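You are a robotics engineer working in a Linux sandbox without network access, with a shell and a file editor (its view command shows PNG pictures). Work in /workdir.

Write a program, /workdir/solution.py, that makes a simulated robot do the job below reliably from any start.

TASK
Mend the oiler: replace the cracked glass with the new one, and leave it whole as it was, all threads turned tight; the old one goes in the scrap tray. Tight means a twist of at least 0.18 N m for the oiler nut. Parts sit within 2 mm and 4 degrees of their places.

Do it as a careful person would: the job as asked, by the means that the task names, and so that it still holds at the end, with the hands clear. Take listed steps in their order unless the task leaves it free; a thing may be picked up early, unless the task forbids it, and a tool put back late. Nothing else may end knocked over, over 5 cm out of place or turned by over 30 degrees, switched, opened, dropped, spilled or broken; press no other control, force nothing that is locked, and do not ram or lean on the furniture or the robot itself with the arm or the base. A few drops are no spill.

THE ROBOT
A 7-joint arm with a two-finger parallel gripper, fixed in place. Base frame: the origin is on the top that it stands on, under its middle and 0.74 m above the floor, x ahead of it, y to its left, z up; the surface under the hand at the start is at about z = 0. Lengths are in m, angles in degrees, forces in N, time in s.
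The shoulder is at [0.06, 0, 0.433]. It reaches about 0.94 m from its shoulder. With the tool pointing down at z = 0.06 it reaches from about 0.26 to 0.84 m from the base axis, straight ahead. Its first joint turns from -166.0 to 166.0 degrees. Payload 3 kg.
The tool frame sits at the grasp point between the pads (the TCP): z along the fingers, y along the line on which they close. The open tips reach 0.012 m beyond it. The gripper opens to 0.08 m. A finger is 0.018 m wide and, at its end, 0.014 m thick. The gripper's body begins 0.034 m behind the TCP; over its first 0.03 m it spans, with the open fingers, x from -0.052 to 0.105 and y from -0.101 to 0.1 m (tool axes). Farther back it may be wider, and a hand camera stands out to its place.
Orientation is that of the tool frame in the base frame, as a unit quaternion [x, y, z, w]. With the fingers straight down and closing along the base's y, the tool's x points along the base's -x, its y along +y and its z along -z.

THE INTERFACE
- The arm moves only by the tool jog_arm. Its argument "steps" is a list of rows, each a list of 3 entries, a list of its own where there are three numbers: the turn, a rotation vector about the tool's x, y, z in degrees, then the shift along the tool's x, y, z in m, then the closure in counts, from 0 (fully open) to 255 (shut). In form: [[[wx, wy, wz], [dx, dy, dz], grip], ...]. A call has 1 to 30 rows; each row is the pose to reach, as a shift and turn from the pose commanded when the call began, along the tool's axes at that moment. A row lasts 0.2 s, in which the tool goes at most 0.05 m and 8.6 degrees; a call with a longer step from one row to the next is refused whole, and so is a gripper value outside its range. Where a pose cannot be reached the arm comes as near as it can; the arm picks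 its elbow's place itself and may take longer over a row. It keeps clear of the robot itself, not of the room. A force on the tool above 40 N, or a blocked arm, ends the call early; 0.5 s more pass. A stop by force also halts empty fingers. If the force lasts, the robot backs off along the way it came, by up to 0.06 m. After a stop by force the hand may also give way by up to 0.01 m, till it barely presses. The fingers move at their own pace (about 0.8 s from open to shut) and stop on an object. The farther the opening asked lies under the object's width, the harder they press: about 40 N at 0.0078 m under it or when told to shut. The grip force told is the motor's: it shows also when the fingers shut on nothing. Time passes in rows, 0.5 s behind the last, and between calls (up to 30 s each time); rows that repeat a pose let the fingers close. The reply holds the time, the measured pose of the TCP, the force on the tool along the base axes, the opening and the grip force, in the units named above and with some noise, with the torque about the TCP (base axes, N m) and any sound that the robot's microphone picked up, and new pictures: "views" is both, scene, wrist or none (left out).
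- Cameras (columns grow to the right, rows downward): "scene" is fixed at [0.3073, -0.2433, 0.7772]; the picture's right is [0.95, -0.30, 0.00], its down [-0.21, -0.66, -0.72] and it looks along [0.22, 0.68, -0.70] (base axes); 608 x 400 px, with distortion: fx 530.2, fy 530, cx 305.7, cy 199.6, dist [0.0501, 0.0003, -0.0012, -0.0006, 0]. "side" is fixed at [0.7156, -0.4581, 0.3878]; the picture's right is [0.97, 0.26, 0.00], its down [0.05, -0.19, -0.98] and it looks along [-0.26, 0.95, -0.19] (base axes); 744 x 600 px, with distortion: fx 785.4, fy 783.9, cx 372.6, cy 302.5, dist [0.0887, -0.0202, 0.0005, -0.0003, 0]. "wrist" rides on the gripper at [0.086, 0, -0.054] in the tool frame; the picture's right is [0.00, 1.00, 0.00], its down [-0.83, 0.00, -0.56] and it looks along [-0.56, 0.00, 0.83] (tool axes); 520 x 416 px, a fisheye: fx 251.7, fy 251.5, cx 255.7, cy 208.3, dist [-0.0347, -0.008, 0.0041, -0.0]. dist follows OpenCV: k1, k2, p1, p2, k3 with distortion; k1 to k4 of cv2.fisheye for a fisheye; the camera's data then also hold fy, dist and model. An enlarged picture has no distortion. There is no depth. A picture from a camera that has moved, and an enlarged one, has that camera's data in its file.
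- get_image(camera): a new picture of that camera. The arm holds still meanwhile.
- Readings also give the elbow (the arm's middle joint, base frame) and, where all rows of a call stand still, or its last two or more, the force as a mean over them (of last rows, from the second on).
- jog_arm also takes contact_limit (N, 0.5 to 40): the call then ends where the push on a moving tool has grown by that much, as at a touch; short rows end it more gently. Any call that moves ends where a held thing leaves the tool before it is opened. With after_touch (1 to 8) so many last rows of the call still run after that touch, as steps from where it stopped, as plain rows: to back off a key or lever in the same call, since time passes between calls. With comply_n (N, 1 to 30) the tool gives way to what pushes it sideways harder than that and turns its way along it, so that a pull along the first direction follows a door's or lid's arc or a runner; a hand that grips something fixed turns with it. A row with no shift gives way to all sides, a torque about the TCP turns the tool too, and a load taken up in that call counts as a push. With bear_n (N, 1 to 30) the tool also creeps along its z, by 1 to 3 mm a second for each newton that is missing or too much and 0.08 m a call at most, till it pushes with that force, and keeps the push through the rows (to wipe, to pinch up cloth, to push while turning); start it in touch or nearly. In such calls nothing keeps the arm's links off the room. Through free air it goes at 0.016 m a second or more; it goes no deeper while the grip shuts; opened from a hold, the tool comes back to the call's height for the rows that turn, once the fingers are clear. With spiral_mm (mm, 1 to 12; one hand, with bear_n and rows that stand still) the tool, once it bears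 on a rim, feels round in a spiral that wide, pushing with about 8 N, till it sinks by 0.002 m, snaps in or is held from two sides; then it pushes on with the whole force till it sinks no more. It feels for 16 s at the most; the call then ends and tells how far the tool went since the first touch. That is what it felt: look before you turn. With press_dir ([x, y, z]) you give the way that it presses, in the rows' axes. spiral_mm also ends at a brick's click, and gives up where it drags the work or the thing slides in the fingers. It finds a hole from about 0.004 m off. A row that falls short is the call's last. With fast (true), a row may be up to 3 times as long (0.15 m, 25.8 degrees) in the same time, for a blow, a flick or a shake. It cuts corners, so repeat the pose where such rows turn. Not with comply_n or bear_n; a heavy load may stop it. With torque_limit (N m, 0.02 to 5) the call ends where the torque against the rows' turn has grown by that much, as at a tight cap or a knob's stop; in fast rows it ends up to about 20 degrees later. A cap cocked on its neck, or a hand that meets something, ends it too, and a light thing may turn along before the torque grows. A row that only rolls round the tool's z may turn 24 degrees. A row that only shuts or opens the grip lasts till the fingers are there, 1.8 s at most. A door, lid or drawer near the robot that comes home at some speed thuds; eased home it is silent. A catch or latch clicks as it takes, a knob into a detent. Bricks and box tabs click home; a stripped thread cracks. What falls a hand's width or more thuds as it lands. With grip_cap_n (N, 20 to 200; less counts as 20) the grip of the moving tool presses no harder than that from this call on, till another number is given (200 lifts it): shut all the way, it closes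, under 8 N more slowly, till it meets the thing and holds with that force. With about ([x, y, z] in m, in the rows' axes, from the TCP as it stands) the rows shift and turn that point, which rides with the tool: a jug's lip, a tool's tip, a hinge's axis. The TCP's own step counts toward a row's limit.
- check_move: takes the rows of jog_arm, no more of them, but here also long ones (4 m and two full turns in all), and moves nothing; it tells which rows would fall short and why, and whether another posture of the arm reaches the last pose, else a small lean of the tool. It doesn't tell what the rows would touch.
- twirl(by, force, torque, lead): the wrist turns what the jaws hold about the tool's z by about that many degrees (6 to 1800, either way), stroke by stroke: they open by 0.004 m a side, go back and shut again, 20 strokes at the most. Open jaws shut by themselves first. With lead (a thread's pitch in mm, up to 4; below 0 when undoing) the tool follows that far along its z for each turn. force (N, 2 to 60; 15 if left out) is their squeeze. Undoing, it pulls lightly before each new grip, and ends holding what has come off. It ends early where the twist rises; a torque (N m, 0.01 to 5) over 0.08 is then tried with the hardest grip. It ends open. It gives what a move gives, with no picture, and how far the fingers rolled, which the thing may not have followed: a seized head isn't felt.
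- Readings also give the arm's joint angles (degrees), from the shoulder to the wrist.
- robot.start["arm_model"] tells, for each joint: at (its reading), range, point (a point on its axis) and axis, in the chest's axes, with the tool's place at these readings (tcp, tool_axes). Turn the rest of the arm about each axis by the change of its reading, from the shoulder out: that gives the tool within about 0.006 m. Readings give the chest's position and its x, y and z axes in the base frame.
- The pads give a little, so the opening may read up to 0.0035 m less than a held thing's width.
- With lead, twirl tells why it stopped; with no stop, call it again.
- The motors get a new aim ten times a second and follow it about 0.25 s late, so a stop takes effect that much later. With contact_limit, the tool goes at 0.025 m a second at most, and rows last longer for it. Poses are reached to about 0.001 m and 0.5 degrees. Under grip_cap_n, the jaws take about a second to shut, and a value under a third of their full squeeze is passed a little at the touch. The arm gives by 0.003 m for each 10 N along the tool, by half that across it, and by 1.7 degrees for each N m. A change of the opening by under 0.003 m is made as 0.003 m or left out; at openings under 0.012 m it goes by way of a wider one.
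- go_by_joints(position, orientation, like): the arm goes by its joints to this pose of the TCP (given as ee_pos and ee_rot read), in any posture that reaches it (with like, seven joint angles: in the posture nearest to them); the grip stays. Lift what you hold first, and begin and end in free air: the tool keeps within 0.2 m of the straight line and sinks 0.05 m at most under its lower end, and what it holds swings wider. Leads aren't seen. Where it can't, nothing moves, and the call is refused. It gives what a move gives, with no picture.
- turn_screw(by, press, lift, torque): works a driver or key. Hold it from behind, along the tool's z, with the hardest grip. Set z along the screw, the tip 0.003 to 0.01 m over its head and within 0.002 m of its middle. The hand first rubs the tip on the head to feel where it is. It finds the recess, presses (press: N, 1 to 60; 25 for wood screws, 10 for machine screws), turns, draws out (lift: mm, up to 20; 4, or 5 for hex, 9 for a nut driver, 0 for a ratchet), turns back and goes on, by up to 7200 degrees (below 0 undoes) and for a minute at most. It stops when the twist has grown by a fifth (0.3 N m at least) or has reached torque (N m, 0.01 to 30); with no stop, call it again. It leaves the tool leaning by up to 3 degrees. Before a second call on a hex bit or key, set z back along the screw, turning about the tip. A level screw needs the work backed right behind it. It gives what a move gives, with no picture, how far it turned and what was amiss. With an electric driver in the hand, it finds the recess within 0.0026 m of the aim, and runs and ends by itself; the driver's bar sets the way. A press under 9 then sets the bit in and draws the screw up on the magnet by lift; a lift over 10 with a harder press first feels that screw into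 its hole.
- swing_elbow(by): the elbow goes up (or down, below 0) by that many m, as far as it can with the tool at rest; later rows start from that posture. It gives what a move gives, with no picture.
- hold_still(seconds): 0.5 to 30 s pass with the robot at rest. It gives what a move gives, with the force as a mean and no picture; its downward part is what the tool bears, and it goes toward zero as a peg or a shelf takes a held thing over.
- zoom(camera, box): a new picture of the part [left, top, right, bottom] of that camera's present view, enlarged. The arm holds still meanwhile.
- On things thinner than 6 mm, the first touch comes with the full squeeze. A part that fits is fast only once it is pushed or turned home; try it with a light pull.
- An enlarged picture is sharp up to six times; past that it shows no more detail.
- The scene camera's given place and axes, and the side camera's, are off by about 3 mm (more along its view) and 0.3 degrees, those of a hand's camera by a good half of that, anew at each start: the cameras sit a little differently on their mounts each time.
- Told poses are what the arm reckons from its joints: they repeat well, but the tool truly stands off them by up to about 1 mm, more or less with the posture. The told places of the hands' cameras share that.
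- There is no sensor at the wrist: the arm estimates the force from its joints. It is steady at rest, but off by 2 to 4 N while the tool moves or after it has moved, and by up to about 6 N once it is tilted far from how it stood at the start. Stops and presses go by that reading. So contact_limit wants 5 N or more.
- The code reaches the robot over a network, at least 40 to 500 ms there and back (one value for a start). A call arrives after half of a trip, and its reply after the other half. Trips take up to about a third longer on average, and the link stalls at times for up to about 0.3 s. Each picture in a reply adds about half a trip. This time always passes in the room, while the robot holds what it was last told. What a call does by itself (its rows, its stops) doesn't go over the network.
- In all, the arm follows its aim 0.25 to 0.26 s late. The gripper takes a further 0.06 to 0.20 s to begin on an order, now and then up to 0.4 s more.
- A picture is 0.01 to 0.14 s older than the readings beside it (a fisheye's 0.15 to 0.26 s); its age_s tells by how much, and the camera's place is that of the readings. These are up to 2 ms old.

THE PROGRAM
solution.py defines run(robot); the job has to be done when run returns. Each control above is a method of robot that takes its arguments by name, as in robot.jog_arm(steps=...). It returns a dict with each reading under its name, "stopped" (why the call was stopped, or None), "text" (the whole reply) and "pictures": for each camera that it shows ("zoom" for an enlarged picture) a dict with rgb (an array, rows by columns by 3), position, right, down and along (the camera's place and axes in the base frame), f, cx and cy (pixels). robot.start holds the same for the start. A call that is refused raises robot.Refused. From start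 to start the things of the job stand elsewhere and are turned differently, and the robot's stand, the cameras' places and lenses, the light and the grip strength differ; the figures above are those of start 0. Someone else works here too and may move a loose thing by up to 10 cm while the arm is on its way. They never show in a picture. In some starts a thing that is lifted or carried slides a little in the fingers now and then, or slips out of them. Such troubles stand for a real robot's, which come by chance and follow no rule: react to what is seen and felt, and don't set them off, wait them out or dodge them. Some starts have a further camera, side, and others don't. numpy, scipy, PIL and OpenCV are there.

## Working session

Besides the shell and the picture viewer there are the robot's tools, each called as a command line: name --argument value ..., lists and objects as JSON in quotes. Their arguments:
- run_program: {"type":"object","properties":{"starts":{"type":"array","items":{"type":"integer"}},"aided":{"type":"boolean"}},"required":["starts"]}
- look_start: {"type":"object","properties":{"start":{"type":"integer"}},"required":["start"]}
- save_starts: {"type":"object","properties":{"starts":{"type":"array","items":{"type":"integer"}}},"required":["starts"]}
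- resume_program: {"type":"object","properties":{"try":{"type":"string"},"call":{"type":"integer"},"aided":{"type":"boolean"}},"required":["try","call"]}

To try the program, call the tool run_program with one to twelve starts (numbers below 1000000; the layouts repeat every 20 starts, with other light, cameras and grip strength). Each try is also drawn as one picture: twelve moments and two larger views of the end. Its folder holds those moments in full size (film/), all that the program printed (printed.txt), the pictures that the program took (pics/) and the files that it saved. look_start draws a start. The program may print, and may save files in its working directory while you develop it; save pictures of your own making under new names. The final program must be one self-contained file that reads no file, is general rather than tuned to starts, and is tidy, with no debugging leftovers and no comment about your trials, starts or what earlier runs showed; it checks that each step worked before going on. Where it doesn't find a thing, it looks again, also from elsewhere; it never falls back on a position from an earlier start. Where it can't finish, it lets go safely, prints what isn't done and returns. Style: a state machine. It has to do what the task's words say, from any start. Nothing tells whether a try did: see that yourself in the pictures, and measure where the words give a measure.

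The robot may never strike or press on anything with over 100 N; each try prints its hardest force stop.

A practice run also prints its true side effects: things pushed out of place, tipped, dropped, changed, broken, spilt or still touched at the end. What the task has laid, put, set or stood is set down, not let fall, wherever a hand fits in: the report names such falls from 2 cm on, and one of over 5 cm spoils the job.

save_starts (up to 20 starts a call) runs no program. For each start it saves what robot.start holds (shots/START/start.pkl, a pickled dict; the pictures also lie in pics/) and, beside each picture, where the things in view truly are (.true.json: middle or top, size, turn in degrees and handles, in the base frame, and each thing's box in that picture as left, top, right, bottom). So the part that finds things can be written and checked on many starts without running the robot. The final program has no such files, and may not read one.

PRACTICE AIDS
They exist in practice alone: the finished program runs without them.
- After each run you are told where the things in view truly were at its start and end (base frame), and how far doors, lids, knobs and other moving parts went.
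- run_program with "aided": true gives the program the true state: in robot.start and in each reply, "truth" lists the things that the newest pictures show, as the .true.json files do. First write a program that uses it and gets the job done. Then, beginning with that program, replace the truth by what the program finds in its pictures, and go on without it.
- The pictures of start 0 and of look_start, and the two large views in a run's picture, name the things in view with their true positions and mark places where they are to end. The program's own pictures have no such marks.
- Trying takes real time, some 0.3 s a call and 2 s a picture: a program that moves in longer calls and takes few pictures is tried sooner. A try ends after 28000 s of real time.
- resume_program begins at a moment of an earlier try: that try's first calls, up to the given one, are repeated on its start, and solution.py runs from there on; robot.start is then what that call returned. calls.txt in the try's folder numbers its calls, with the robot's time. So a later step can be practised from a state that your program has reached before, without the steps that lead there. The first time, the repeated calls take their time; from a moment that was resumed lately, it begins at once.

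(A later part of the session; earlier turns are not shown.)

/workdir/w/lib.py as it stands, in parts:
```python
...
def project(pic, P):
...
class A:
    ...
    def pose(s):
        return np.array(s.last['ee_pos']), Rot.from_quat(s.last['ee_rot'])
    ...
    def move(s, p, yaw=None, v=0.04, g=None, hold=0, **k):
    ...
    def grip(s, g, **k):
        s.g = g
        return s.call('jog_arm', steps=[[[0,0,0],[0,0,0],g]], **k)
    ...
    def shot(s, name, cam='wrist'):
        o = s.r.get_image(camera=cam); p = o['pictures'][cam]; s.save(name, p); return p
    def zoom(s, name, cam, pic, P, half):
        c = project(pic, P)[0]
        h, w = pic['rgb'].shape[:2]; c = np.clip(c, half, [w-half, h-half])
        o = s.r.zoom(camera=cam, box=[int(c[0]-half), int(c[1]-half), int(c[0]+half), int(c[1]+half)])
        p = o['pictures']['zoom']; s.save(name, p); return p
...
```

resume_program --try "runs/011_start0" --call 163 --aided true

```text
start 0: the program ran to its end; ended at 612 s after 88 calls; force stops 0; side effects: ol nut is still touched; picture: runs/013_start0/film.png
truly, at the start (base frame, m): glass middle [0.751, 0.271, 0.028], turned -65.0 degrees; oiler cover middle [0.55, 0.228, 0.128], turned 0.0 degrees; oiler nut middle [0.55, 0.228, 0.147], turned 0.0 degrees; cracked glass middle [0.55, 0.228, 0.096], turned 0.0 degrees; scrap tray top [0.45, 0.384, 0.004], turned 0.0 degrees; scrap tray middle [0.45, 0.384, 0.011], turned 0.0 degrees
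truly, at the end (base frame, m): glass middle [0.55, 0.228, 0.096], turned -67.0 degrees; oiler cover middle [0.55, 0.228, 0.128], turned 3.0 degrees; oiler nut middle [0.55, 0.228, 0.147], turned 146.0 degrees; cracked glass middle [0.45, 0.384, 0.032], turned 0.0 degrees; scrap tray top [0.45, 0.384, 0.004], turned 0.0 degrees; scrap tray middle [0.45, 0.384, 0.011], turned 0.0 degrees
4.4 tz [-0.03, 0.09, -0.09] F [-0.7, -0.3, 0.4] 40.1 [149.0]  
tight 5 yaw -48.8 tz [0.11, -0.3, 0.38] F [-2.3, -0.6, -0.6] 39.8 [148.0]  
tight 5 yaw -53.7 tz [0.05, 0.11, 0.45] F [-3.0, 0.3, 0.8] 40.3 [146.0]  
tight 5 yaw -58.8 tz [0.17, -0.29, 0.37] F [-2.8, -0.3, -1.8] 40.1 [146.0]  
undo -2 yaw -57.7 tz [0.11, -0.15, 0.02] F [0.1, -0.1, -2.1] 40.1 [146.0]  
undo -2 yaw -55.4 tz [0.0, 0.29, 0.0] F [-0.4, 0.0, -1.9] 39.5 [146.0]  
undo -2 yaw -53.5 tz [0.23, -0.04, 0.1] F [-1.4, 0.1, -1.9] 40.1 [146.0]  
undo -2 yaw -51.4 tz [0.25, 0.02, 0.0] F [-2.9, -0.9, -0.5] 39.7 [146.0]  
undo -2 yaw -49.6 tz [0.42, -0.18, -0.2] F [-2.2, -1.5, -0.4] 40.6 [146.0]  
undo -5 yaw -45.0 tz [0.38, -0.23, -0.32] F [-1.1, -0.9, -0.3] 40.3 [149.0]  
undo -5 yaw -39.8 tz [0.25, -0.22, -0.29] F [-0.4, -0.3, -0.5] 40.3 [154.0]  
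undo -5 yaw -34.6 tz [-0.18, 0.11, -0.12] F [-0.3, 0.7, 0.1] 39.7 [159.0]  
undo -5 yaw -29.2 tz [0.09, -0.24, -0.06] F [-2.4, -1.5, -1.9] 39.7 [165.0]  
undo -5 yaw -24.3 tz [0.06, -0.01, -0.05] F [-1.4, 0.7, -0.5] 41.0 [170.0]  
undo -5 yaw -19.3 tz [0.21, -0.2, 0.09] F [-2.2, -0.7, -1.0] 39.8 [175.0]  
undo -5 yaw -14.5 tz [0.23, -0.05, -0.04] F [-1.2, -0.6, 0.7] 39.5 [180.0]  
undo -5 yaw -9.5 tz [0.01, -0.07, -0.03] F [-2.0, -0.3, 0.1] 39.7 [-175.0]  
undo -5 yaw -4.6 tz [0.09, -0.19, -0.09] F [-2.0, -0.7, -0.2] 39.9 [-171.0]  
undo -5 yaw 0.5 tz [0.1, -0.28, -0.04] F [-2.3, -0.1, 1.1] 39.9 [-165.0]  
tight 5 yaw -4.6 tz [0.07, 0.01, -0.01] F [0.2, -0.5, 0.5] 39.8 [-170.0]  
tight 5 yaw -9.3 tz [0.05, -0.3, 0.01] F [-2.5, -0.3, 0.4] 39.8 [-175.0]  
tight 5 yaw -14.4 tz [0.12, -0.08, -0.2] F [-1.2, -0.8, 0.7] 39.9 [180.0]  
tight 5 yaw -19.2 tz [0.19, -0.09, -0.09] F [-1.7, -1.0, -1.1] 39.8 [175.0]  
tight 5 yaw -24.4 tz [0.26, 0.05, -0.13] F [-0.5, -0.3, -1.0] 40.2 [170.0]  
tight 5 yaw -29.3 tz [0.31, -0.11, 0.0] F [-0.8, -1.3, -1.1] 40.5 [165.0]  
tight 5 yaw -34.4 tz [-0.03, -0.19, -0.11] F [-2.3, 1.4, -0.2] 40.0 [160.0]  
tight 5 yaw -39.2 tz [0.19, -0.17, -0.12] F [-2.0, 0.0, 0.3] 39.6 [155.0]  
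tight 5 yaw -44.0 tz [0.27, -0.11, 0.02] F [-1.5, 0.0, 0.1] 39.7 [151.0]  
tight 5 yaw -48.8 tz [0.36, 0.1, 0.22] F [-1.2, -0.9, -0.6] 39.9 [148.0]  
tight 5 yaw -53.6 tz [0.16, -0.1, 0.3] F [-1.3, -0.7, -0.2] 40.0 [146.0]  
tight 5 yaw -58.9 tz [0.25, -0.38, 0.26] F [-1.8, -0.8, -0.8] 40.2 [146.0]  
tight 5 yaw -64.1 tz [0.12, 0.02, 0.05] F [-1.1, -0.4, -0.2] 40.1 [146.0]  
tight 5 yaw -69.2 tz [0.2, -0.43, -0.12] F [-1.9, 1.1, 0.4] 40.0 [146.0]
```

```bash
cd /workdir; cat runs/013_start0/printed.txt
```

```text
free 3 yaw -21.3 tz [0.14, 0.01, -0.1] F [-0.8, -0.6, -0.7] 0.1   
free 3 yaw -24.5 tz [0.15, 0.06, -0.02] F [-0.1, 0.1, -0.1] 0.0   
free 3 yaw -27.2 tz [0.17, -0.18, 0.08] F [-1.7, 0.3, -0.5] 0.1   
free -3 yaw -24.4 tz [0.23, -0.08, -0.04] F [-1.9, -0.1, -0.4] 0.1   
free -3 yaw -21.6 tz [0.15, -0.02, -0.06] F [-1.5, -0.2, -0.1] 0.2   
free -3 yaw -18.3 tz [0.14, 0.11, -0.19] F [-0.4, 0.0, 0.2] 0.1   
free 3 yaw -21.6 tz [0.14, -0.18, -0.1] F [-1.6, -0.5, -0.6] 0.0   
tight 0 yaw -21.4 tz [0.29, -0.29, 0.1] F [-1.5, -0.6, -0.5] 40.0 [150.0]  
tight 2 yaw -22.8 tz [-0.09, 0.02, 0.14] F [-1.8, -0.7, 0.5] 40.1 [149.0]  
tight 2 yaw -24.7 tz [-0.2, -0.11, 0.28] F [-0.5, 0.7, -0.6] 40.2 [149.0]  
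tight 2 yaw -26.8 tz [-0.24, -0.11, 0.21] F [-2.0, 1.1, -1.2] 39.9 [149.0]  
tight 2 yaw -29.0 tz [0.13, -0.11, 0.08] F [-1.9, -1.7, 0.5] 40.1 [149.0]  
tight 5 yaw -34.2 tz [-0.05, -0.19, 0.08] F [-1.2, -0.3, 0.1] 39.8 [149.0]  
tight 5 yaw -39.5 tz [0.02, -0.11, 0.05] F [-1.2, 0.5, 0.0] 40.1 [149.0]  
tight 5 yaw -44.4 tz [-0.03, 0.09, -0.09] F [-0.7, -0.3, 0.4] 40.1 [149.0]  
tight 5 yaw -48.8 tz [0.11, -0.3, 0.38] F [-2.3, -0.6, -0.6] 39.8 [148.0]  
tight 5 yaw -53.7 tz [0.05, 0.11, 0.45] F [-3.0, 0.3, 0.8] 40.3 [146.0]  
tight 5 yaw -58.8 tz [0.17, -0.29, 0.37] F [-2.8, -0.3, -1.8] 40.1 [146.0]  
undo -2 yaw -57.7 tz [0.11, -0.15, 0.02] F [0.1, -0.1, -2.1] 40.1 [146.0]  
undo -2 yaw -55.4 tz [0.0, 0.29, 0.0] F [-0.4, 0.0, -1.9] 39.5 [146.0]  
undo -2 yaw -53.5 tz [0.23, -0.04, 0.1] F [-1.4, 0.1, -1.9] 40.1 [146.0]  
undo -2 yaw -51.4 tz [0.25, 0.02, 0.0] F [-2.9, -0.9, -0.5] 39.7 [146.0]  
undo -2 yaw -49.6 tz [0.42, -0.18, -0.2] F [-2.2, -1.5, -0.4] 40.6 [146.0]  
undo -5 yaw -45.0 tz [0.38, -0.23, -0.32] F [-1.1, -0.9, -0.3] 40.3 [149.0]  
undo -5 yaw -39.8 tz [0.25, -0.22, -0.29] F [-0.4, -0.3, -0.5] 40.3 [154.0]  
undo -5 yaw -34.6 tz [-0.18, 0.11, -0.12] F [-0.3, 0.7, 0.1] 39.7 [159.0]  
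undo -5 yaw -29.2 tz [0.09, -0.24, -0.06] F [-2.4, -1.5, -1.9] 39.7 [165.0]  
undo -5 yaw -24.3 tz [0.06, -0.01, -0.05] F [-1.4, 0.7, -0.5] 41.0 [170.0]  
undo -5 yaw -19.3 tz [0.21, -0.2, 0.09] F [-2.2, -0.7, -1.0] 39.8 [175.0]  
undo -5 yaw -14.5 tz [0.23, -0.05, -0.04] F [-1.2, -0.6, 0.7] 39.5 [180.0]  
undo -5 yaw -9.5 tz [0.01, -0.07, -0.03] F [-2.0, -0.3, 0.1] 39.7 [-175.0]  
undo -5 yaw -4.6 tz [0.09, -0.19, -0.09] F [-2.0, -0.7, -0.2] 39.9 [-171.0]  
undo -5 yaw 0.5 tz [0.1, -0.28, -0.04] F [-2.3, -0.1, 1.1] 39.9 [-165.0]  
tight 5 yaw -4.6 tz [0.07, 0.01, -0.01] F [0.2, -0.5, 0.5] 39.8 [-170.0]  
tight 5 yaw -9.3 tz [0.05, -0.3, 0.01] F [-2.5, -0.3, 0.4] 39.8 [-175.0]  
tight 5 yaw -14.4 tz [0.12, -0.08, -0.2] F [-1.2, -0.8, 0.7] 39.9 [180.0]  
tight 5 yaw -19.2 tz [0.19, -0.09, -0.09] F [-1.7, -1.0, -1.1] 39.8 [175.0]  
tight 5 yaw -24.4 tz [0.26, 0.05, -0.13] F [-0.5, -0.3, -1.0] 40.2 [170.0]  
tight 5 yaw -29.3 tz [0.31, -0.11, 0.0] F [-0.8, -1.3, -1.1] 40.5 [165.0]  
tight 5 yaw -34.4 tz [-0.03, -0.19, -0.11] F [-2.3, 1.4, -0.2] 40.0 [160.0]  
tight 5 yaw -39.2 tz [0.19, -0.17, -0.12] F [-2.0, 0.0, 0.3] 39.6 [155.0]  
tight 5 yaw -44.0 tz [0.27, -0.11, 0.02] F [-1.5, 0.0, 0.1] 39.7 [151.0]  
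tight 5 yaw -48.8 tz [0.36, 0.1, 0.22] F [-1.2, -0.9, -0.6] 39.9 [148.0]  
tight 5 yaw -53.6 tz [0.16, -0.1, 0.3] F [-1.3, -0.7, -0.2] 40.0 [146.0]  
tight 5 yaw -58.9 tz [0.25, -0.38, 0.26] F [-1.8, -0.8, -0.8] 40.2 [146.0]  
tight 5 yaw -64.1 tz [0.12, 0.02, 0.05] F [-1.1, -0.4, -0.2] 40.1 [146.0]  
tight 5 yaw -69.2 tz [0.2, -0.43, -0.12] F [-1.9, 1.1, 0.4] 40.0 [146.0]  
```

```bash
cd /workdir; cat w/lib.py > solution.py; cat >> solution.py <<'E'

def run(robot):
    a = A(robot)
    def quiet(name, **k):
        o = getattr(robot, name)(**k); a.last = o
        if o['stopped'] and 'changed by' not in o['stopped'] or 'sound' in o['text']:
            print('  STOP', o['t'], o['ee_pos'], o['width'], o['stopped'], [l for l in o['text'].split('\n') if 'sound' in l])
        return o
    a.call = quiet
    def glass():
        for c in ('wrist', 'scene', 'side'):
            try: T = robot.get_image(camera=c)['truth']
            except robot.Refused: continue
            for t in T:
                if t['name'] == 'glass': return t
    T = {t['name']: t for t in robot.start['truth']}
    o = np.array(T['oiler nut']['centre']); g = np.array(T['glass']['centre'])
    print('glass', g, list(robot.start['pictures']))
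    yaw = np.degrees(np.arctan2(g[1], g[0])) + 20
    for i in range(4):
        a.move([g[0], g[1], 0.24], yaw, g=0)
        t = glass(); print(i, 'glass at', t['centre'], t['tilt'])
        if t['tilt'] > 5 or t['centre'][2] > 0.03: break
        g = np.array(t['centre'])
        a.move([g[0], g[1], 0.24], yaw)
        d = o - g
        if np.hypot(d[0], d[1]) < 0.14: yaw = a.yaw() + ((np.degrees(np.arctan2(d[1], d[0])) - a.yaw() + 180) % 360 - 180)
        if abs(yaw - np.degrees(np.arctan2(g[1], g[0])) - 45) > 140: break
        a.move([g[0], g[1], 0.24], yaw)
        a.move([g[0], g[1], 0.08], yaw)
        a.move([g[0], g[1], 0.052], yaw, v=0.01)
        r = a.grip(255, grip_cap_n=200 if i % 2 else 20)
        z0 = r['ee_pos'][2]
        print('  grip', r['t'], r['width'], r['finger_force'])
        for p in ([g[0], g[1], 0.235], [o[0], o[1], 0.235], [g[0], g[1], 0.235], [g[0], g[1], 0.075]):
            r = a.move(p, yaw, v=0.02)
            if r['stopped']: break
        else:
            r = a.move([g[0], g[1], 0.045], yaw, v=0.002, contact_limit=6)
            print('  down, slid %.4f' % (r['ee_pos'][2] - z0))
        a.grip(0)
        p = a.pose()[0]
        a.move([p[0], p[1], 0.24])
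    t = glass(); print('end', t['centre'], t['tilt'])
E
```

```text
(no output)
```

run_program --starts '[0,2,4,5,6,7,8,9,12,13,16,18]' --aided true

```text
start 0: the program ran to its end; ended at 110 s after 57 calls; force stops 0; side effects: none; picture: runs/014_start0/film.png
truly, at the start (base frame, m): glass middle [0.751, 0.271, 0.028], turned -65.0 degrees; oiler cover middle [0.55, 0.228, 0.128], turned 0.0 degrees; oiler nut middle [0.55, 0.228, 0.147], turned 0.0 degrees; cracked glass middle [0.55, 0.228, 0.096], turned 0.0 degrees; scrap tray top [0.45, 0.384, 0.004], turned 0.0 degrees; scrap tray middle [0.45, 0.384, 0.011], turned 0.0 degrees
truly, at the end (base frame, m): glass middle [0.75, 0.27, 0.028], turned -61.0 degrees; oiler cover middle [0.55, 0.228, 0.128], turned 0.0 degrees; oiler nut middle [0.55, 0.228, 0.147], turned 0.0 degrees; cracked glass middle [0.55, 0.228, 0.096], turned 0.0 degrees; scrap tray top [0.45, 0.384, 0.004], turned 0.0 degrees; scrap tray middle [0.45, 0.384, 0.011], turned 0.0 degrees
glass [0.751 0.271 0.028] ['scene', 'wrist', 'side']
0 glass at [0.751, 0.271, 0.028] 0
  grip 11.1 0.0492 19.5
  down, slid -0.0002
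1 glass at [0.751, 0.271, 0.028] 0
  grip 37.6 0.0488 40.3
  down, slid 0.0023
2 glass at [0.751, 0.271, 0.028] 0
  grip 64.6 0.0488 20.4
  down, slid 0.0002
3 glass at [0.751, 0.271, 0.028] 0
  grip 91.5 0.0488 39.8
  down, slid 0.0005
end [0.75, 0.27, 0.028] 0

start 2: the program ran to its end; ended at 93 s after 57 calls; force stops 0; side effects: none; picture: runs/014_start2/film.png
truly, at the start (base frame, m): glass middle [0.727, 0.184, 0.028], turned 72.0 degrees; oiler cover middle [0.55, 0.178, 0.128], turned 0.0 degrees; oiler nut middle [0.55, 0.178, 0.147], turned 0.0 degrees; cracked glass middle [0.55, 0.178, 0.096], turned 0.0 degrees; scrap tray top [0.302, 0.209, 0.004], turned 28.0 degrees; scrap tray middle [0.302, 0.209, 0.011], turned 28.0 degrees
truly, at the end (base frame, m): glass middle [0.729, 0.185, 0.028], turned 71.0 degrees; oiler cover middle [0.55, 0.178, 0.128], turned 0.0 degrees; oiler nut middle [0.55, 0.178, 0.147], turned 0.0 degrees; cracked glass middle [0.55, 0.178, 0.096], turned 0.0 degrees; scrap tray top [0.302, 0.209, 0.004], turned 28.0 degrees
glass [0.727 0.184 0.028] ['scene', 'wrist', 'side']
0 glass at [0.727, 0.184, 0.028] 0
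  grip 9.1 0.0492 19.6
  down, slid 0.0001
1 glass at [0.727, 0.184, 0.028] 0
  grip 31.4 0.0488 39.5
  down, slid 0.0002
2 glass at [0.727, 0.184, 0.028] 0
  grip 54.4 0.0492 19.4
  down, slid 0.0001
3 glass at [0.728, 0.184, 0.028] 0
  grip 76.9 0.0488 38.9
  down, slid 0.0000
end [0.729, 0.185, 0.028] 0

start 4: the program ran to its end; ended at 95 s after 57 calls; force stops 0; side effects: none; picture: runs/014_start4/film.png
truly, at the start (base frame, m): glass middle [0.551, -0.015, 0.028], turned 128.0 degrees; oiler cover middle [0.55, 0.178, 0.128], turned 0.0 degrees; oiler nut middle [0.55, 0.178, 0.147], turned 0.0 degrees; cracked glass middle [0.55, 0.178, 0.096], turned 0.0 degrees; scrap tray top [0.473, 0.316, 0.004], turned -2.0 degrees; parts bin middle [0.07, 0.528, 0.063], turned 88.0 degrees
truly, at the end (base frame, m): glass middle [0.551, -0.013, 0.028], turned 128.0 degrees; oiler cover middle [0.55, 0.178, 0.128], turned 0.0 degrees; oiler nut middle [0.55, 0.178, 0.147], turned 0.0 degrees; cracked glass middle [0.55, 0.178, 0.096], turned 0.0 degrees; scrap tray top [0.473, 0.316, 0.004], turned -2.0 degrees; scrap tray middle [0.473, 0.316, 0.011], turned -2.0 degrees
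glass [ 0.551 -0.015  0.028] ['scene', 'wrist', 'side']
0 glass at [0.551, -0.015, 0.028] 0
  grip 9.9 0.0496 17.8
  down, slid 0.0001
1 glass at [0.551, -0.015, 0.028] 0
  grip 33.0 0.0495 30.0
  down, slid 0.0001
2 glass at [0.551, -0.014, 0.028] 0
  grip 55.9 0.0497 18.0
  down, slid -0.0001
3 glass at [0.551, -0.014, 0.028] 0
  grip 78.4 0.0495 30.2
  down, slid -0.0002
end [0.551, -0.013, 0.028] 0

start 5: the program ran to its end; ended at 102 s after 57 calls; force stops 0; side effects: none; picture: runs/014_start5/film.png
truly, at the start (base frame, m): glass middle [0.329, 0.236, 0.028], turned 49.0 degrees; oiler cover middle [0.409, 0.369, 0.128], turned -135.0 degrees; oiler nut middle [0.409, 0.369, 0.147], turned -135.0 degrees; cracked glass middle [0.409, 0.369, 0.096], turned -135.0 degrees; scrap tray top [0.548, 0.542, 0.004], turned -100.0 degrees
truly, at the end (base frame, m): glass middle [0.329, 0.234, 0.028], turned 45.0 degrees; oiler cover middle [0.409, 0.369, 0.128], turned -135.0 degrees; oiler nut middle [0.409, 0.369, 0.147], turned -135.0 degrees; cracked glass middle [0.409, 0.369, 0.096], turned -135.0 degrees; scrap tray top [0.548, 0.542, 0.004], turned -100.0 degrees; scrap tray middle [0.548, 0.542, 0.011], turned -100.0 degrees
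glass [0.329 0.236 0.028] ['scene', 'wrist', 'side']
0 glass at [0.329, 0.236, 0.028] 0
  grip 10.9 0.0492 17.4
  down, slid -0.0002
1 glass at [0.329, 0.236, 0.028] 0
  grip 35.3 0.0492 42.9
  down, slid -0.0001
2 glass at [0.329, 0.235, 0.028] 0
  grip 60.4 0.0488 17.6
  down, slid 0.0047
3 glass at [0.329, 0.234, 0.028] 0
  grip 84.4 0.0488 43.3
  down, slid -0.0001
end [0.329, 0.234, 0.028] 0

start 6: the program ran to its end; ended at 91 s after 57 calls; force stops 0; side effects: none; picture: runs/014_start6/film.png
truly, at the start (base frame, m): glass middle [0.302, 0.504, 0.028], turned 34.0 degrees; oiler cover middle [0.157, 0.479, 0.128], turned 45.0 degrees; oiler nut middle [0.157, 0.479, 0.147], turned 45.0 degrees; cracked glass middle [0.157, 0.479, 0.096], turned 45.0 degrees; scrap tray top [0.104, 0.305, 0.004], turned 40.0 degrees; scrap tray middle [0.104, 0.305, 0.011], turned 40.0 degrees
truly, at the end (base frame, m): glass middle [0.301, 0.506, 0.028], turned 34.0 degrees; oiler cover middle [0.157, 0.479, 0.128], turned 45.0 degrees; oiler nut middle [0.157, 0.479, 0.147], turned 45.0 degrees; cracked glass middle [0.157, 0.479, 0.096], turned 45.0 degrees; scrap tray top [0.104, 0.305, 0.004], turned 40.0 degrees; scrap tray middle [0.104, 0.305, 0.011], turned 40.0 degrees
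glass [0.302 0.504 0.028] ['scene', 'wrist', 'side']
0 glass at [0.302, 0.504, 0.028] 0
  grip 9.0 0.0496 17.6
  down, slid 0.0002
1 glass at [0.302, 0.506, 0.028] 0
  grip 31.3 0.0496 37.3
  down, slid 0.0000
2 glass at [0.302, 0.505, 0.028] 0
  grip 53.8 0.0496 17.5
  down, slid 0.0000
3 glass at [0.301, 0.506, 0.028] 0
  grip 76.0 0.0496 36.7
  down, slid 0.0003
end [0.301, 0.506, 0.028] 0

start 7: the program ran to its end; ended at 82 s after 53 calls; force stops 0; side effects: none; picture: runs/014_start7/film.png
truly, at the start (base frame, m): glass middle [0.538, 0.36, 0.028], turned -76.0 degrees; oiler cover middle [0.479, 0.228, 0.128], turned -135.0 degrees; oiler nut middle [0.479, 0.228, 0.147], turned -135.0 degrees; cracked glass middle [0.479, 0.228, 0.096], turned -135.0 degrees; scrap tray top [0.671, 0.305, 0.004], turned -162.0 degrees
truly, at the end (base frame, m): glass middle [0.422, 0.38, 0.028], turned -134.0 degrees; oiler cover middle [0.479, 0.228, 0.128], turned -135.0 degrees; oiler nut middle [0.479, 0.228, 0.147], turned -135.0 degrees; cracked glass middle [0.479, 0.228, 0.096], turned -135.0 degrees; scrap tray top [0.671, 0.305, 0.004], turned -162.0 degrees; scrap tray middle [0.671, 0.305, 0.011], turned -162.0 degrees
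glass [0.538 0.36  0.028] ['scene', 'wrist', 'side']
0 glass at [0.538, 0.36, 0.028] 0
  grip 8.8 0.0497 17.1
  down, slid -0.0001
1 glass at [0.538, 0.361, 0.028] 0
  grip 31.4 0.0492 35.2
  down, slid 0.0002
2 glass at [0.537, 0.361, 0.028] 0
  grip 54.7 0.0497 17.4
  down, slid 0.0000
3 glass at [0.537, 0.362, 0.028] 0
  grip 77.5 0.0494 34.8
  STOP 79.7 [0.537, 0.3615, 0.2001] 0.0 stopped in row 9: the held thing left the tool; the commanded pose is now the measured one []
end [0.422, 0.38, 0.028] 180

start 8: the program ran to its end; ended at 106 s after 57 calls; force stops 0; side effects: none; picture: runs/014_start8/film.png
truly, at the start (base frame, m): glass middle [0.264, 0.389, 0.028], turned -93.0 degrees; oiler cover middle [0.409, 0.369, 0.128], turned -135.0 degrees; oiler nut middle [0.409, 0.369, 0.147], turned -135.0 degrees; cracked glass middle [0.409, 0.369, 0.096], turned -135.0 degrees; scrap tray top [0.51, 0.533, 0.004], turned -137.0 degrees; scrap tray middle [0.51, 0.533, 0.011], turned -137.0 degrees
truly, at the end (base frame, m): glass middle [0.269, 0.389, 0.028], turned -93.0 degrees; oiler cover middle [0.409, 0.369, 0.128], turned -135.0 degrees; oiler nut middle [0.409, 0.369, 0.147], turned -135.0 degrees; cracked glass middle [0.409, 0.369, 0.096], turned -135.0 degrees; scrap tray top [0.51, 0.533, 0.004], turned -137.0 degrees; scrap tray middle [0.51, 0.533, 0.011], turned -137.0 degrees
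glass [0.264 0.389 0.028] ['scene', 'wrist', 'side']
0 glass at [0.264, 0.389, 0.028] 0
  grip 10.7 0.049 17.8
  down, slid 0.0003
1 glass at [0.265, 0.389, 0.028] 0
  grip 36.4 0.0487 28.9
  down, slid 0.0002
2 glass at [0.266, 0.388, 0.028] 0
  grip 62.5 0.049 17.4
  down, slid 0.0005
3 glass at [0.268, 0.388, 0.028] 0
  grip 88.2 0.0487 29.1
  down, slid 0.0003
end [0.269, 0.389, 0.028] 0

start 9: the program ran to its end; ended at 109 s after 57 calls; force stops 0; side effects: none; picture: runs/014_start9/film.png
truly, at the start (base frame, m): glass middle [0.239, 0.239, 0.028], turned -33.0 degrees; oiler cover middle [0.409, 0.298, 0.128], turned -135.0 degrees; oiler nut middle [0.409, 0.298, 0.147], turned -135.0 degrees; cracked glass middle [0.409, 0.298, 0.096], turned -135.0 degrees; scrap tray top [0.613, 0.337, 0.004], turned -98.0 degrees
truly, at the end (base frame, m): glass middle [0.238, 0.239, 0.028], turned -37.0 degrees; oiler cover middle [0.409, 0.298, 0.128], turned -135.0 degrees; oiler nut middle [0.409, 0.298, 0.147], turned -135.0 degrees; cracked glass middle [0.409, 0.298, 0.096], turned -135.0 degrees; scrap tray top [0.613, 0.337, 0.004], turned -98.0 degrees
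glass [0.239 0.239 0.028] ['scene', 'wrist', 'side']
0 glass at [0.239, 0.239, 0.028] 0
  grip 9.9 0.0493 20.2
  down, slid -0.0001
1 glass at [0.239, 0.24, 0.028] 0
  grip 36.8 0.049 39.7
  down, slid -0.0001
2 glass at [0.239, 0.24, 0.028] 0
  grip 63.5 0.049 19.7
  down, slid 0.0002
3 glass at [0.238, 0.24, 0.028] 0
  grip 89.7 0.0487 40.3
  down, slid -0.0004
end [0.238, 0.239, 0.028] 0

start 12: the program ran to its end; ended at 108 s after 57 calls; force stops 0; side effects: none; picture: runs/014_start12/film.png
truly, at the start (base frame, m): glass middle [0.33, 0.545, 0.028], turned 72.0 degrees; oiler cover middle [0.128, 0.55, 0.128], turned -90.0 degrees; oiler nut middle [0.128, 0.55, 0.147], turned -90.0 degrees; cracked glass middle [0.128, 0.55, 0.096], turned -90.0 degrees; scrap tray top [0.129, 0.783, 0.004], turned -73.0 degrees
truly, at the end (base frame, m): glass middle [0.331, 0.546, 0.028], turned 68.0 degrees; oiler cover middle [0.128, 0.55, 0.128], turned -90.0 degrees; oiler nut middle [0.128, 0.55, 0.147], turned -90.0 degrees; cracked glass middle [0.128, 0.55, 0.096], turned -90.0 degrees; scrap tray top [0.129, 0.783, 0.004], turned -73.0 degrees; scrap tray middle [0.129, 0.783, 0.011], turned -73.0 degrees
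glass [0.33  0.545 0.028] ['scene', 'wrist', 'side']
0 glass at [0.33, 0.545, 0.028] 0
  grip 12.5 0.0493 17.9
  down, slid -0.0002
1 glass at [0.33, 0.545, 0.028] 0
  grip 38.4 0.049 35.5
  down, slid -0.0001
2 glass at [0.331, 0.545, 0.028] 0
  grip 64.7 0.0493 18.1
  down, slid -0.0007
3 glass at [0.331, 0.546, 0.028] 0
  grip 90.3 0.049 35.7
  down, slid 0.0052
end [0.331, 0.546, 0.028] 0

start 13: the program ran to its end; ended at 96 s after 57 calls; force stops 0; side effects: none; picture: runs/014_start13/film.png
truly, at the start (base frame, m): glass middle [0.686, 0.124, 0.028], turned -3.0 degrees; oiler cover middle [0.55, 0.072, 0.128], turned 180.0 degrees; oiler nut middle [0.55, 0.072, 0.147], turned 180.0 degrees; cracked glass middle [0.55, 0.072, 0.096], turned 180.0 degrees; scrap tray top [0.727, 0.006, 0.004], turned -178.0 degrees
truly, at the end (base frame, m): glass middle [0.775, 0.133, 0.028], turned -3.0 degrees; oiler cover middle [0.55, 0.072, 0.128], turned 180.0 degrees; oiler nut middle [0.55, 0.072, 0.147], turned 180.0 degrees; cracked glass middle [0.55, 0.072, 0.096], turned 180.0 degrees; scrap tray top [0.727, 0.006, 0.004], turned -178.0 degrees; scrap tray middle [0.727, 0.006, 0.011], turned -178.0 degrees
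glass [0.686 0.124 0.028] ['scene', 'wrist', 'side']
0 glass at [0.686, 0.124, 0.028] 0
  grip 8.9 0.0488 17.2
  down, slid 0.0001
1 glass at [0.687, 0.125, 0.028] 0
  grip 31.4 0.0 18.5
  down, slid -0.0078
2 glass at [0.777, 0.134, 0.028] 0
  grip 55.2 0.0488 17.2
  down, slid 0.0001
3 glass at [0.776, 0.133, 0.028] 0
  grip 78.8 0.0488 35.6
  down, slid 0.0003
end [0.775, 0.133, 0.028] 0

start 16: the program ran to its end; ended at 95 s after 57 calls; force stops 0; side effects: none; picture: runs/014_start16/film.png
truly, at the start (base frame, m): glass middle [0.485, 0.322, 0.028], turned -35.0 degrees; oiler cover middle [0.45, 0.178, 0.128], turned 0.0 degrees; oiler nut middle [0.45, 0.178, 0.147], turned 0.0 degrees; cracked glass middle [0.45, 0.178, 0.096], turned 0.0 degrees; scrap tray top [0.248, 0.261, 0.004], turned 12.0 degrees
truly, at the end (base frame, m): glass middle [0.486, 0.323, 0.028], turned -32.0 degrees; oiler cover middle [0.45, 0.178, 0.128], turned 0.0 degrees; oiler nut middle [0.45, 0.178, 0.147], turned 0.0 degrees; cracked glass middle [0.45, 0.178, 0.096], turned 0.0 degrees; scrap tray top [0.248, 0.261, 0.004], turned 12.0 degrees; scrap tray middle [0.248, 0.261, 0.011], turned 12.0 degrees
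glass [0.485 0.322 0.028] ['scene', 'wrist', 'side']
0 glass at [0.485, 0.322, 0.028] 0
  grip 9.3 0.0497 18.7
  down, slid 0.0003
1 glass at [0.485, 0.322, 0.028] 0
  grip 32.2 0.0492 41.2
  down, slid 0.0001
2 glass at [0.486, 0.322, 0.028] 0
  grip 55.8 0.0494 20.3
  down, slid 0.0001
3 glass at [0.486, 0.323, 0.028] 0
  grip 79.0 0.0492 40.6
  down, slid 0.0000
end [0.486, 0.323, 0.028] 0

start 18: the program ran to its end; ended at 62 s after 41 calls; force stops 0; side effects: none; picture: runs/014_start18/film.png
truly, at the start (base frame, m): glass middle [0.411, 0.508, 0.028], turned -135.0 degrees; oiler cover middle [0.227, 0.48, 0.128], turned 45.0 degrees; oiler nut middle [0.227, 0.48, 0.147], turned 45.0 degrees; cracked glass middle [0.227, 0.48, 0.096], turned 45.0 degrees; scrap tray top [0.069, 0.471, 0.004], turned 47.0 degrees
truly, at the end (base frame, m): glass middle [0.368, 0.602, 0.025], turned -125.0 degrees; oiler cover middle [0.227, 0.48, 0.128], turned 45.0 degrees; oiler nut middle [0.227, 0.48, 0.147], turned 45.0 degrees; cracked glass middle [0.227, 0.48, 0.096], turned 45.0 degrees; scrap tray top [0.069, 0.471, 0.004], turned 47.0 degrees; scrap tray middle [0.069, 0.471, 0.011], turned 47.0 degrees
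glass [0.411 0.508 0.028] ['scene', 'wrist', 'side']
0 glass at [0.411, 0.508, 0.028] 0
  grip 8.9 0.0496 18.1
  down, slid -0.0002
1 glass at [0.412, 0.509, 0.028] 0
  grip 32.6 0.0496 30.4
  down, slid -0.0003
2 glass at [0.412, 0.509, 0.028] 0
  grip 56.4 0.0496 17.8
  STOP 58.9 [0.4114, 0.5097, 0.2292] 0.0322 stopped in row 10: the held thing left the tool; the commanded pose is now the measured one []
3 glass at [0.368, 0.602, 0.025] 90
end [0.368, 0.602, 0.025] 90
```

```bash
cd /workdir; python3 - <<'E'
import pickle
for n in ('w0z','w1z','side0','scene0'):
    p,l=pickle.load(open(f'runs/002_start0/{n}.pkl','rb')); print({a:(b if a!='rgb' else b.shape) for a,b in p.items()})
E
cat w/lib.py > solution.py; cat >> solution.py <<'E'

def run(robot):
    a = A(robot)
    def quiet(name, **k):
        o = getattr(robot, name)(**k); a.last = o
        if o['stopped']: print('  STOP', o['t'], o['ee_pos'], o['stopped'])
        return o
    a.call = quiet
    T = {t['name']: t for t in robot.start['truth']}
    pickle.dump(robot.start['truth'], open('truth.pkl', 'wb'))
    o = np.array(T['oiler nut']['centre']); g = np.array(T['glass']['centre'])
    az = np.degrees(np.arctan2(o[1], o[0] - 0.06))
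    u = np.array([np.cos(np.radians(az)), np.sin(np.radians(az)), 0])
    a.move(np.array([o[0], o[1], 0.33]) - 0.02 * u, az)
    a.shot('over0')
    a.move([o[0], o[1], 0.24], az - 45)
    w = a.shot('far0'); a.zoom('cal0', 'wrist', w, [o[0], o[1], 0.135], 50)
    a.move([o[0], o[1], 0.178], az - 45)
    w = a.shot('near0'); a.zoom('cal1', 'wrist', w, [o[0], o[1], 0.137], 75)
    a.move([o[0], o[1], 0.178], az + 135)
    a.zoom('cal2', 'wrist', a.shot('near1'), [o[0], o[1], 0.137], 75)
    a.move([o[0], o[1], 0.24], az + 135)
    a.zoom('cal3', 'wrist', a.shot('far1'), [o[0], o[1], 0.135], 50)
    a.move([o[0], o[1], 0.33], az + 135)
    a.shot('over1')
    a.move([o[0], o[1], 0.19], az + 45)
    a.zoom('cal4', 'wrist', a.shot('near2'), [o[0], o[1], 0.137], 70)
    a.move([o[0], o[1], 0.22], az + 45)
    a.move([g[0], g[1], 0.2], az + 45)
    a.zoom('glass0', 'wrist', a.shot('gfar'), [g[0], g[1], 0.03], 50)
E
```

```text
{'position': array([0.465 , 0.2291, 0.3036]), 'right': array([-8.0e-04,  1.0e+00, -1.3e-03]), 'down': array([0.8276, 0.0015, 0.5614]), 'along': array([ 5.614e-01, -7.000e-04, -8.276e-01]), 'f': 1015.1, 'cx': 267.5, 'cy': 394.5, 'age_s': 0.248, 'rgb': (520, 520, 3)}
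{'position': array([0.4642, 0.2287, 0.2342]), 'right': array([-7.0e-04,  1.0e+00, -1.7e-03]), 'down': array([0.8276, 0.0015, 0.5613]), 'along': array([ 0.5613, -0.001 , -0.8276]), 'f': 720.3, 'cx': 262.4, 'cy': 138.1, 'age_s': 0.246, 'rgb': (520, 520, 3)}
{'position': array([ 0.7156, -0.4581,  0.3878]), 'right': array([0.9654, 0.2607, 0.    ]), 'down': array([ 0.0508, -0.1882, -0.9808]), 'along': array([-0.2557,  0.9469, -0.1949]), 'f': 3846.8, 'cx': 277.1, 'cy': -389.4, 'age_s': 0.077, 'rgb': (603, 744, 3)}
{'position': array([ 0.3073, -0.2433,  0.7772]), 'right': array([ 0.9525, -0.3044,  0.    ]), 'down': array([-0.2122, -0.6641, -0.7169]), 'along': array([ 0.2182,  0.6828, -0.6972]), 'f': 2342.1, 'cx': 64.4, 'cy': -134.5, 'age_s': 0.108, 'rgb': (397, 608, 3)}
```

run_program --starts '[0,1,3,4,6,9,10,12,13,16,17,19]' --aided true

```text
start 0: the program ran to its end; ended at 26 s after 23 calls; force stops 0; side effects: none; picture: runs/015_start0/film.png
truly, at the start (base frame, m): glass middle [0.751, 0.271, 0.028], turned -65.0 degrees; oiler cover middle [0.55, 0.228, 0.128], turned 0.0 degrees; oiler nut middle [0.55, 0.228, 0.147], turned 0.0 degrees; cracked glass middle [0.55, 0.228, 0.096], turned 0.0 degrees; scrap tray top [0.45, 0.384, 0.004], turned 0.0 degrees; scrap tray middle [0.45, 0.384, 0.011], turned 0.0 degrees
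truly, at the end (base frame, m): glass middle [0.751, 0.271, 0.028], turned -65.0 degrees; oiler cover middle [0.55, 0.228, 0.128], turned 0.0 degrees; oiler nut middle [0.55, 0.228, 0.147], turned 0.0 degrees; cracked glass middle [0.55, 0.228, 0.096], turned 0.0 degrees; scrap tray top [0.45, 0.384, 0.004], turned 0.0 degrees; scrap tray middle [0.45, 0.384, 0.011], turned 0.0 degrees; folding rule middle [0.99, 0.598, 0.017], turned 7.0 degrees

start 1: the program ran to its end; ended at 25 s after 23 calls; force stops 0; side effects: none; picture: runs/015_start1/film.png
truly, at the start (base frame, m): glass middle [0.5, 0.297, 0.028], turned 47.0 degrees; oiler cover middle [0.409, 0.369, 0.128], turned -135.0 degrees; oiler nut middle [0.409, 0.369, 0.147], turned -135.0 degrees; cracked glass middle [0.409, 0.369, 0.096], turned -135.0 degrees; scrap tray top [0.436, 0.519, 0.004], turned -172.0 degrees
truly, at the end (base frame, m): glass middle [0.5, 0.297, 0.028], turned 47.0 degrees; oiler cover middle [0.409, 0.369, 0.128], turned -135.0 degrees; oiler nut middle [0.409, 0.369, 0.147], turned -135.0 degrees; cracked glass middle [0.409, 0.369, 0.096], turned -135.0 degrees; scrap tray top [0.436, 0.519, 0.004], turned -172.0 degrees; scrap tray middle [0.436, 0.519, 0.011], turned -172.0 degrees

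start 3: the program ran to its end; ended at 21 s after 23 calls; force stops 0; side effects: none; picture: runs/015_start3/film.png
truly, at the start (base frame, m): glass middle [0.42, 0.271, 0.028], turned 115.0 degrees; oiler cover middle [0.5, 0.178, 0.128], turned 0.0 degrees; oiler nut middle [0.5, 0.178, 0.147], turned 0.0 degrees; cracked glass middle [0.5, 0.178, 0.096], turned 0.0 degrees; scrap tray top [0.345, 0.088, 0.004], turned -15.0 degrees; parts bin middle [0.02, 0.528, 0.063], turned 88.0 degrees
truly, at the end (base frame, m): glass middle [0.42, 0.271, 0.028], turned 115.0 degrees; oiler cover middle [0.5, 0.178, 0.128], turned 0.0 degrees; oiler nut middle [0.5, 0.178, 0.147], turned 0.0 degrees; cracked glass middle [0.5, 0.178, 0.096], turned 0.0 degrees; scrap tray top [0.345, 0.088, 0.004], turned -15.0 degrees; scrap tray middle [0.345, 0.088, 0.011], turned -15.0 degrees

start 4: the program ran to its end; ended at 20 s after 23 calls; force stops 0; side effects: none; picture: runs/015_start4/film.png
truly, at the start (base frame, m): glass middle [0.551, -0.015, 0.028], turned 128.0 degrees; oiler cover middle [0.55, 0.178, 0.128], turned 0.0 degrees; oiler nut middle [0.55, 0.178, 0.147], turned 0.0 degrees; cracked glass middle [0.55, 0.178, 0.096], turned 0.0 degrees; scrap tray top [0.473, 0.316, 0.004], turned -2.0 degrees; parts bin middle [0.07, 0.528, 0.063], turned 88.0 degrees
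truly, at the end (base frame, m): glass middle [0.551, -0.015, 0.028], turned 128.0 degrees; oiler cover middle [0.55, 0.178, 0.128], turned 0.0 degrees; oiler nut middle [0.55, 0.178, 0.147], turned 0.0 degrees; cracked glass middle [0.55, 0.178, 0.096], turned 0.0 degrees; scrap tray top [0.473, 0.316, 0.004], turned -2.0 degrees; scrap tray middle [0.473, 0.316, 0.011], turned -2.0 degrees

start 6: the program ran to its end; ended at 20 s after 23 calls; force stops 0; side effects: none; picture: runs/015_start6/film.png
truly, at the start (base frame, m): glass middle [0.302, 0.504, 0.028], turned 34.0 degrees; oiler cover middle [0.157, 0.479, 0.128], turned 45.0 degrees; oiler nut middle [0.157, 0.479, 0.147], turned 45.0 degrees; cracked glass middle [0.157, 0.479, 0.096], turned 45.0 degrees; scrap tray top [0.104, 0.305, 0.004], turned 40.0 degrees; scrap tray middle [0.104, 0.305, 0.011], turned 40.0 degrees
truly, at the end (base frame, m): glass middle [0.302, 0.504, 0.028], turned 34.0 degrees; oiler cover middle [0.157, 0.479, 0.128], turned 45.0 degrees; oiler nut middle [0.157, 0.479, 0.147], turned 45.0 degrees; cracked glass middle [0.157, 0.479, 0.096], turned 45.0 degrees; scrap tray top [0.104, 0.305, 0.004], turned 40.0 degrees; scrap tray middle [0.104, 0.305, 0.011], turned 40.0 degrees

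start 9: the program ran to its end; ended at 21 s after 23 calls; force stops 0; side effects: none; picture: runs/015_start9/film.png
truly, at the start (base frame, m): glass middle [0.239, 0.239, 0.028], turned -33.0 degrees; oiler cover middle [0.409, 0.298, 0.128], turned -135.0 degrees; oiler nut middle [0.409, 0.298, 0.147], turned -135.0 degrees; cracked glass middle [0.409, 0.298, 0.096], turned -135.0 degrees; scrap tray top [0.613, 0.337, 0.004], turned -98.0 degrees
truly, at the end (base frame, m): glass middle [0.239, 0.239, 0.028], turned -33.0 degrees; oiler cover middle [0.409, 0.298, 0.128], turned -135.0 degrees; oiler nut middle [0.409, 0.298, 0.147], turned -135.0 degrees; cracked glass middle [0.409, 0.298, 0.096], turned -135.0 degrees; scrap tray top [0.613, 0.337, 0.004], turned -98.0 degrees; scrap tray middle [0.613, 0.337, 0.011], turned -98.0 degrees

start 10: the program ran to its end; ended at 27 s after 23 calls; force stops 0; side effects: none; picture: runs/015_start10/film.png
truly, at the start (base frame, m): glass middle [0.189, 0.335, 0.028], turned -76.0 degrees; oiler cover middle [0.197, 0.44, 0.128], turned -135.0 degrees; oiler nut middle [0.197, 0.44, 0.147], turned -135.0 degrees; cracked glass middle [0.197, 0.44, 0.096], turned -135.0 degrees; scrap tray top [0.41, 0.447, 0.004], turned -125.0 degrees
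truly, at the end (base frame, m): glass middle [0.189, 0.335, 0.028], turned -76.0 degrees; oiler cover middle [0.197, 0.44, 0.128], turned -135.0 degrees; oiler nut middle [0.197, 0.44, 0.147], turned -135.0 degrees; cracked glass middle [0.197, 0.44, 0.096], turned -135.0 degrees; scrap tray top [0.41, 0.447, 0.004], turned -125.0 degrees; scrap tray middle [0.41, 0.447, 0.011], turned -125.0 degrees

start 12: the program ran to its end; ended at 24 s after 23 calls; force stops 0; side effects: none; picture: runs/015_start12/film.png
truly, at the start (base frame, m): glass middle [0.33, 0.545, 0.028], turned 72.0 degrees; oiler cover middle [0.128, 0.55, 0.128], turned -90.0 degrees; oiler nut middle [0.128, 0.55, 0.147], turned -90.0 degrees; cracked glass middle [0.128, 0.55, 0.096], turned -90.0 degrees; scrap tray top [0.129, 0.783, 0.004], turned -73.0 degrees
truly, at the end (base frame, m): glass middle [0.33, 0.545, 0.028], turned 72.0 degrees; oiler cover middle [0.128, 0.55, 0.128], turned -90.0 degrees; oiler nut middle [0.128, 0.55, 0.147], turned -90.0 degrees; cracked glass middle [0.128, 0.55, 0.096], turned -90.0 degrees; scrap tray top [0.129, 0.783, 0.004], turned -73.0 degrees; scrap tray middle [0.129, 0.783, 0.011], turned -73.0 degrees

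start 13: the program ran to its end; ended at 18 s after 23 calls; force stops 0; side effects: none; picture: runs/015_start13/film.png
truly, at the start (base frame, m): glass middle [0.686, 0.124, 0.028], turned -3.0 degrees; oiler cover middle [0.55, 0.072, 0.128], turned 180.0 degrees; oiler nut middle [0.55, 0.072, 0.147], turned 180.0 degrees; cracked glass middle [0.55, 0.072, 0.096], turned 180.0 degrees; scrap tray top [0.727, 0.006, 0.004], turned -178.0 degrees
truly, at the end (base frame, m): glass middle [0.686, 0.124, 0.028], turned -3.0 degrees; oiler cover middle [0.55, 0.072, 0.128], turned 180.0 degrees; oiler nut middle [0.55, 0.072, 0.147], turned 180.0 degrees; cracked glass middle [0.55, 0.072, 0.096], turned 180.0 degrees; scrap tray top [0.727, 0.006, 0.004], turned -178.0 degrees; scrap tray middle [0.727, 0.006, 0.011], turned -178.0 degrees

start 16: the program ran to its end; ended at 20 s after 23 calls; force stops 0; side effects: none; picture: runs/015_start16/film.png
truly, at the start (base frame, m): glass middle [0.485, 0.322, 0.028], turned -35.0 degrees; oiler cover middle [0.45, 0.178, 0.128], turned 0.0 degrees; oiler nut middle [0.45, 0.178, 0.147], turned 0.0 degrees; cracked glass middle [0.45, 0.178, 0.096], turned 0.0 degrees; scrap tray top [0.248, 0.261, 0.004], turned 12.0 degrees
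truly, at the end (base frame, m): glass middle [0.485, 0.322, 0.028], turned -35.0 degrees; oiler cover middle [0.45, 0.178, 0.128], turned 0.0 degrees; oiler nut middle [0.45, 0.178, 0.147], turned 0.0 degrees; cracked glass middle [0.45, 0.178, 0.096], turned 0.0 degrees; scrap tray top [0.248, 0.261, 0.004], turned 12.0 degrees; scrap tray middle [0.248, 0.261, 0.011], turned 12.0 degrees

start 17: the program ran to its end; ended at 25 s after 23 calls; force stops 0; side effects: none; picture: runs/015_start17/film.png
truly, at the start (base frame, m): glass middle [0.664, 0.2, 0.028], turned 78.0 degrees; oiler cover middle [0.55, 0.128, 0.128], turned 0.0 degrees; oiler nut middle [0.55, 0.128, 0.147], turned 0.0 degrees; cracked glass middle [0.55, 0.128, 0.096], turned 0.0 degrees; scrap tray top [0.433, 0.285, 0.004], turned 9.0 degrees; parts bin middle [0.07, 0.478, 0.063], turned 88.0 degrees; scrap tray middle [0.433, 0.285, 0.011], turned 9.0 degrees
truly, at the end (base frame, m): glass middle [0.664, 0.2, 0.028], turned 78.0 degrees; oiler cover middle [0.55, 0.128, 0.128], turned 0.0 degrees; oiler nut middle [0.55, 0.128, 0.147], turned 0.0 degrees; cracked glass middle [0.55, 0.128, 0.096], turned 0.0 degrees; scrap tray top [0.433, 0.285, 0.004], turned 9.0 degrees; scrap tray middle [0.433, 0.285, 0.011], turned 9.0 degrees

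start 19: the program ran to its end; ended at 22 s after 23 calls; force stops 0; side effects: none; picture: runs/015_start19/film.png
truly, at the start (base frame, m): glass middle [0.09, 0.553, 0.028], turned -9.0 degrees; oiler cover middle [0.228, 0.409, 0.128], turned 45.0 degrees; oiler nut middle [0.228, 0.409, 0.147], turned 45.0 degrees; cracked glass middle [0.228, 0.409, 0.096], turned 45.0 degrees; scrap tray top [0.075, 0.302, 0.004], turned 44.0 degrees; scrap tray middle [0.075, 0.302, 0.011], turned 44.0 degrees
truly, at the end (base frame, m): glass middle [0.09, 0.553, 0.028], turned -9.0 degrees; oiler cover middle [0.228, 0.409, 0.128], turned 45.0 degrees; oiler nut middle [0.228, 0.409, 0.147], turned 45.0 degrees; cracked glass middle [0.228, 0.409, 0.096], turned 45.0 degrees; scrap tray top [0.075, 0.302, 0.004], turned 44.0 degrees; scrap tray middle [0.075, 0.302, 0.011], turned 44.0 degrees
```

```bash
cd /workdir; cat > w/ovl.py <<'E'
import sys,pickle,cv2,numpy as np
sys.path.insert(0,'w')
from lib import project
def load(f): return pickle.load(open(f,'rb'))[0]
# rectified elevation: resample the side picture on the vertical plane through the axis
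def elev(p,o,z0,z1,half=0.034,s=14000):
    d=np.array([o[0],o[1],0])-p['position']; d[2]=0; d/=np.linalg.norm(d); u=np.array([d[1],-d[0],0])
    xs=np.arange(-half,half,1/s); zs=np.arange(z1,z0,-1/s)
    X,Z=np.meshgrid(xs,zs); P=np.array([o[0],o[1],0])+X[...,None]*u+Z[...,None]*[0,0,1]
    uv=project(p,P.reshape(-1,3)).reshape(*X.shape,2).astype(np.float32)
    im=cv2.remap(p['rgb'][:,:,::-1].copy(),uv[...,0],uv[...,1],cv2.INTER_CUBIC)
    im=(255*(im/255.)**0.7).astype(np.uint8)
    for z in range(int(z0*1000),int(z1*1000)+1):
        y=int((z1-z/1000)*s); cv2.line(im,(0,y),(25 if z%5==0 else 10,y),(255,255,255),1)
        if z%5==0: cv2.putText(im,str(z),(28,y+4),0,0.45,(255,255,255),1)
    for x in range(-33,34):
        c=int((x/1000+half)*s); cv2.line(im,(c,0),(c,20 if x%5==0 else 8),(255,255,255),1)
        if x%5==0: cv2.putText(im,str(x),(c-8,34),0,0.45,(255,255,255),1)
    return im
if __name__=='__main__':
    a=elev(load('runs/002_start0/side0.pkl'),(0.55,0.228),0.10,0.165)
    b=elev(load('runs/010_start0/bare_side.pkl'),(0.55,0.228),0.052,0.085)
    c=elev(load('runs/010_start0/bare_side.pkl'),(0.55,0.228),0.128,0.160)
    r=np.vstack([c,b]); h=min(len(a),len(r))
    cv2.imwrite('w/v.png',np.hstack([a[:h],r[:h]]))
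E
python3 w/ovl.py
```

```text
(no output)
```

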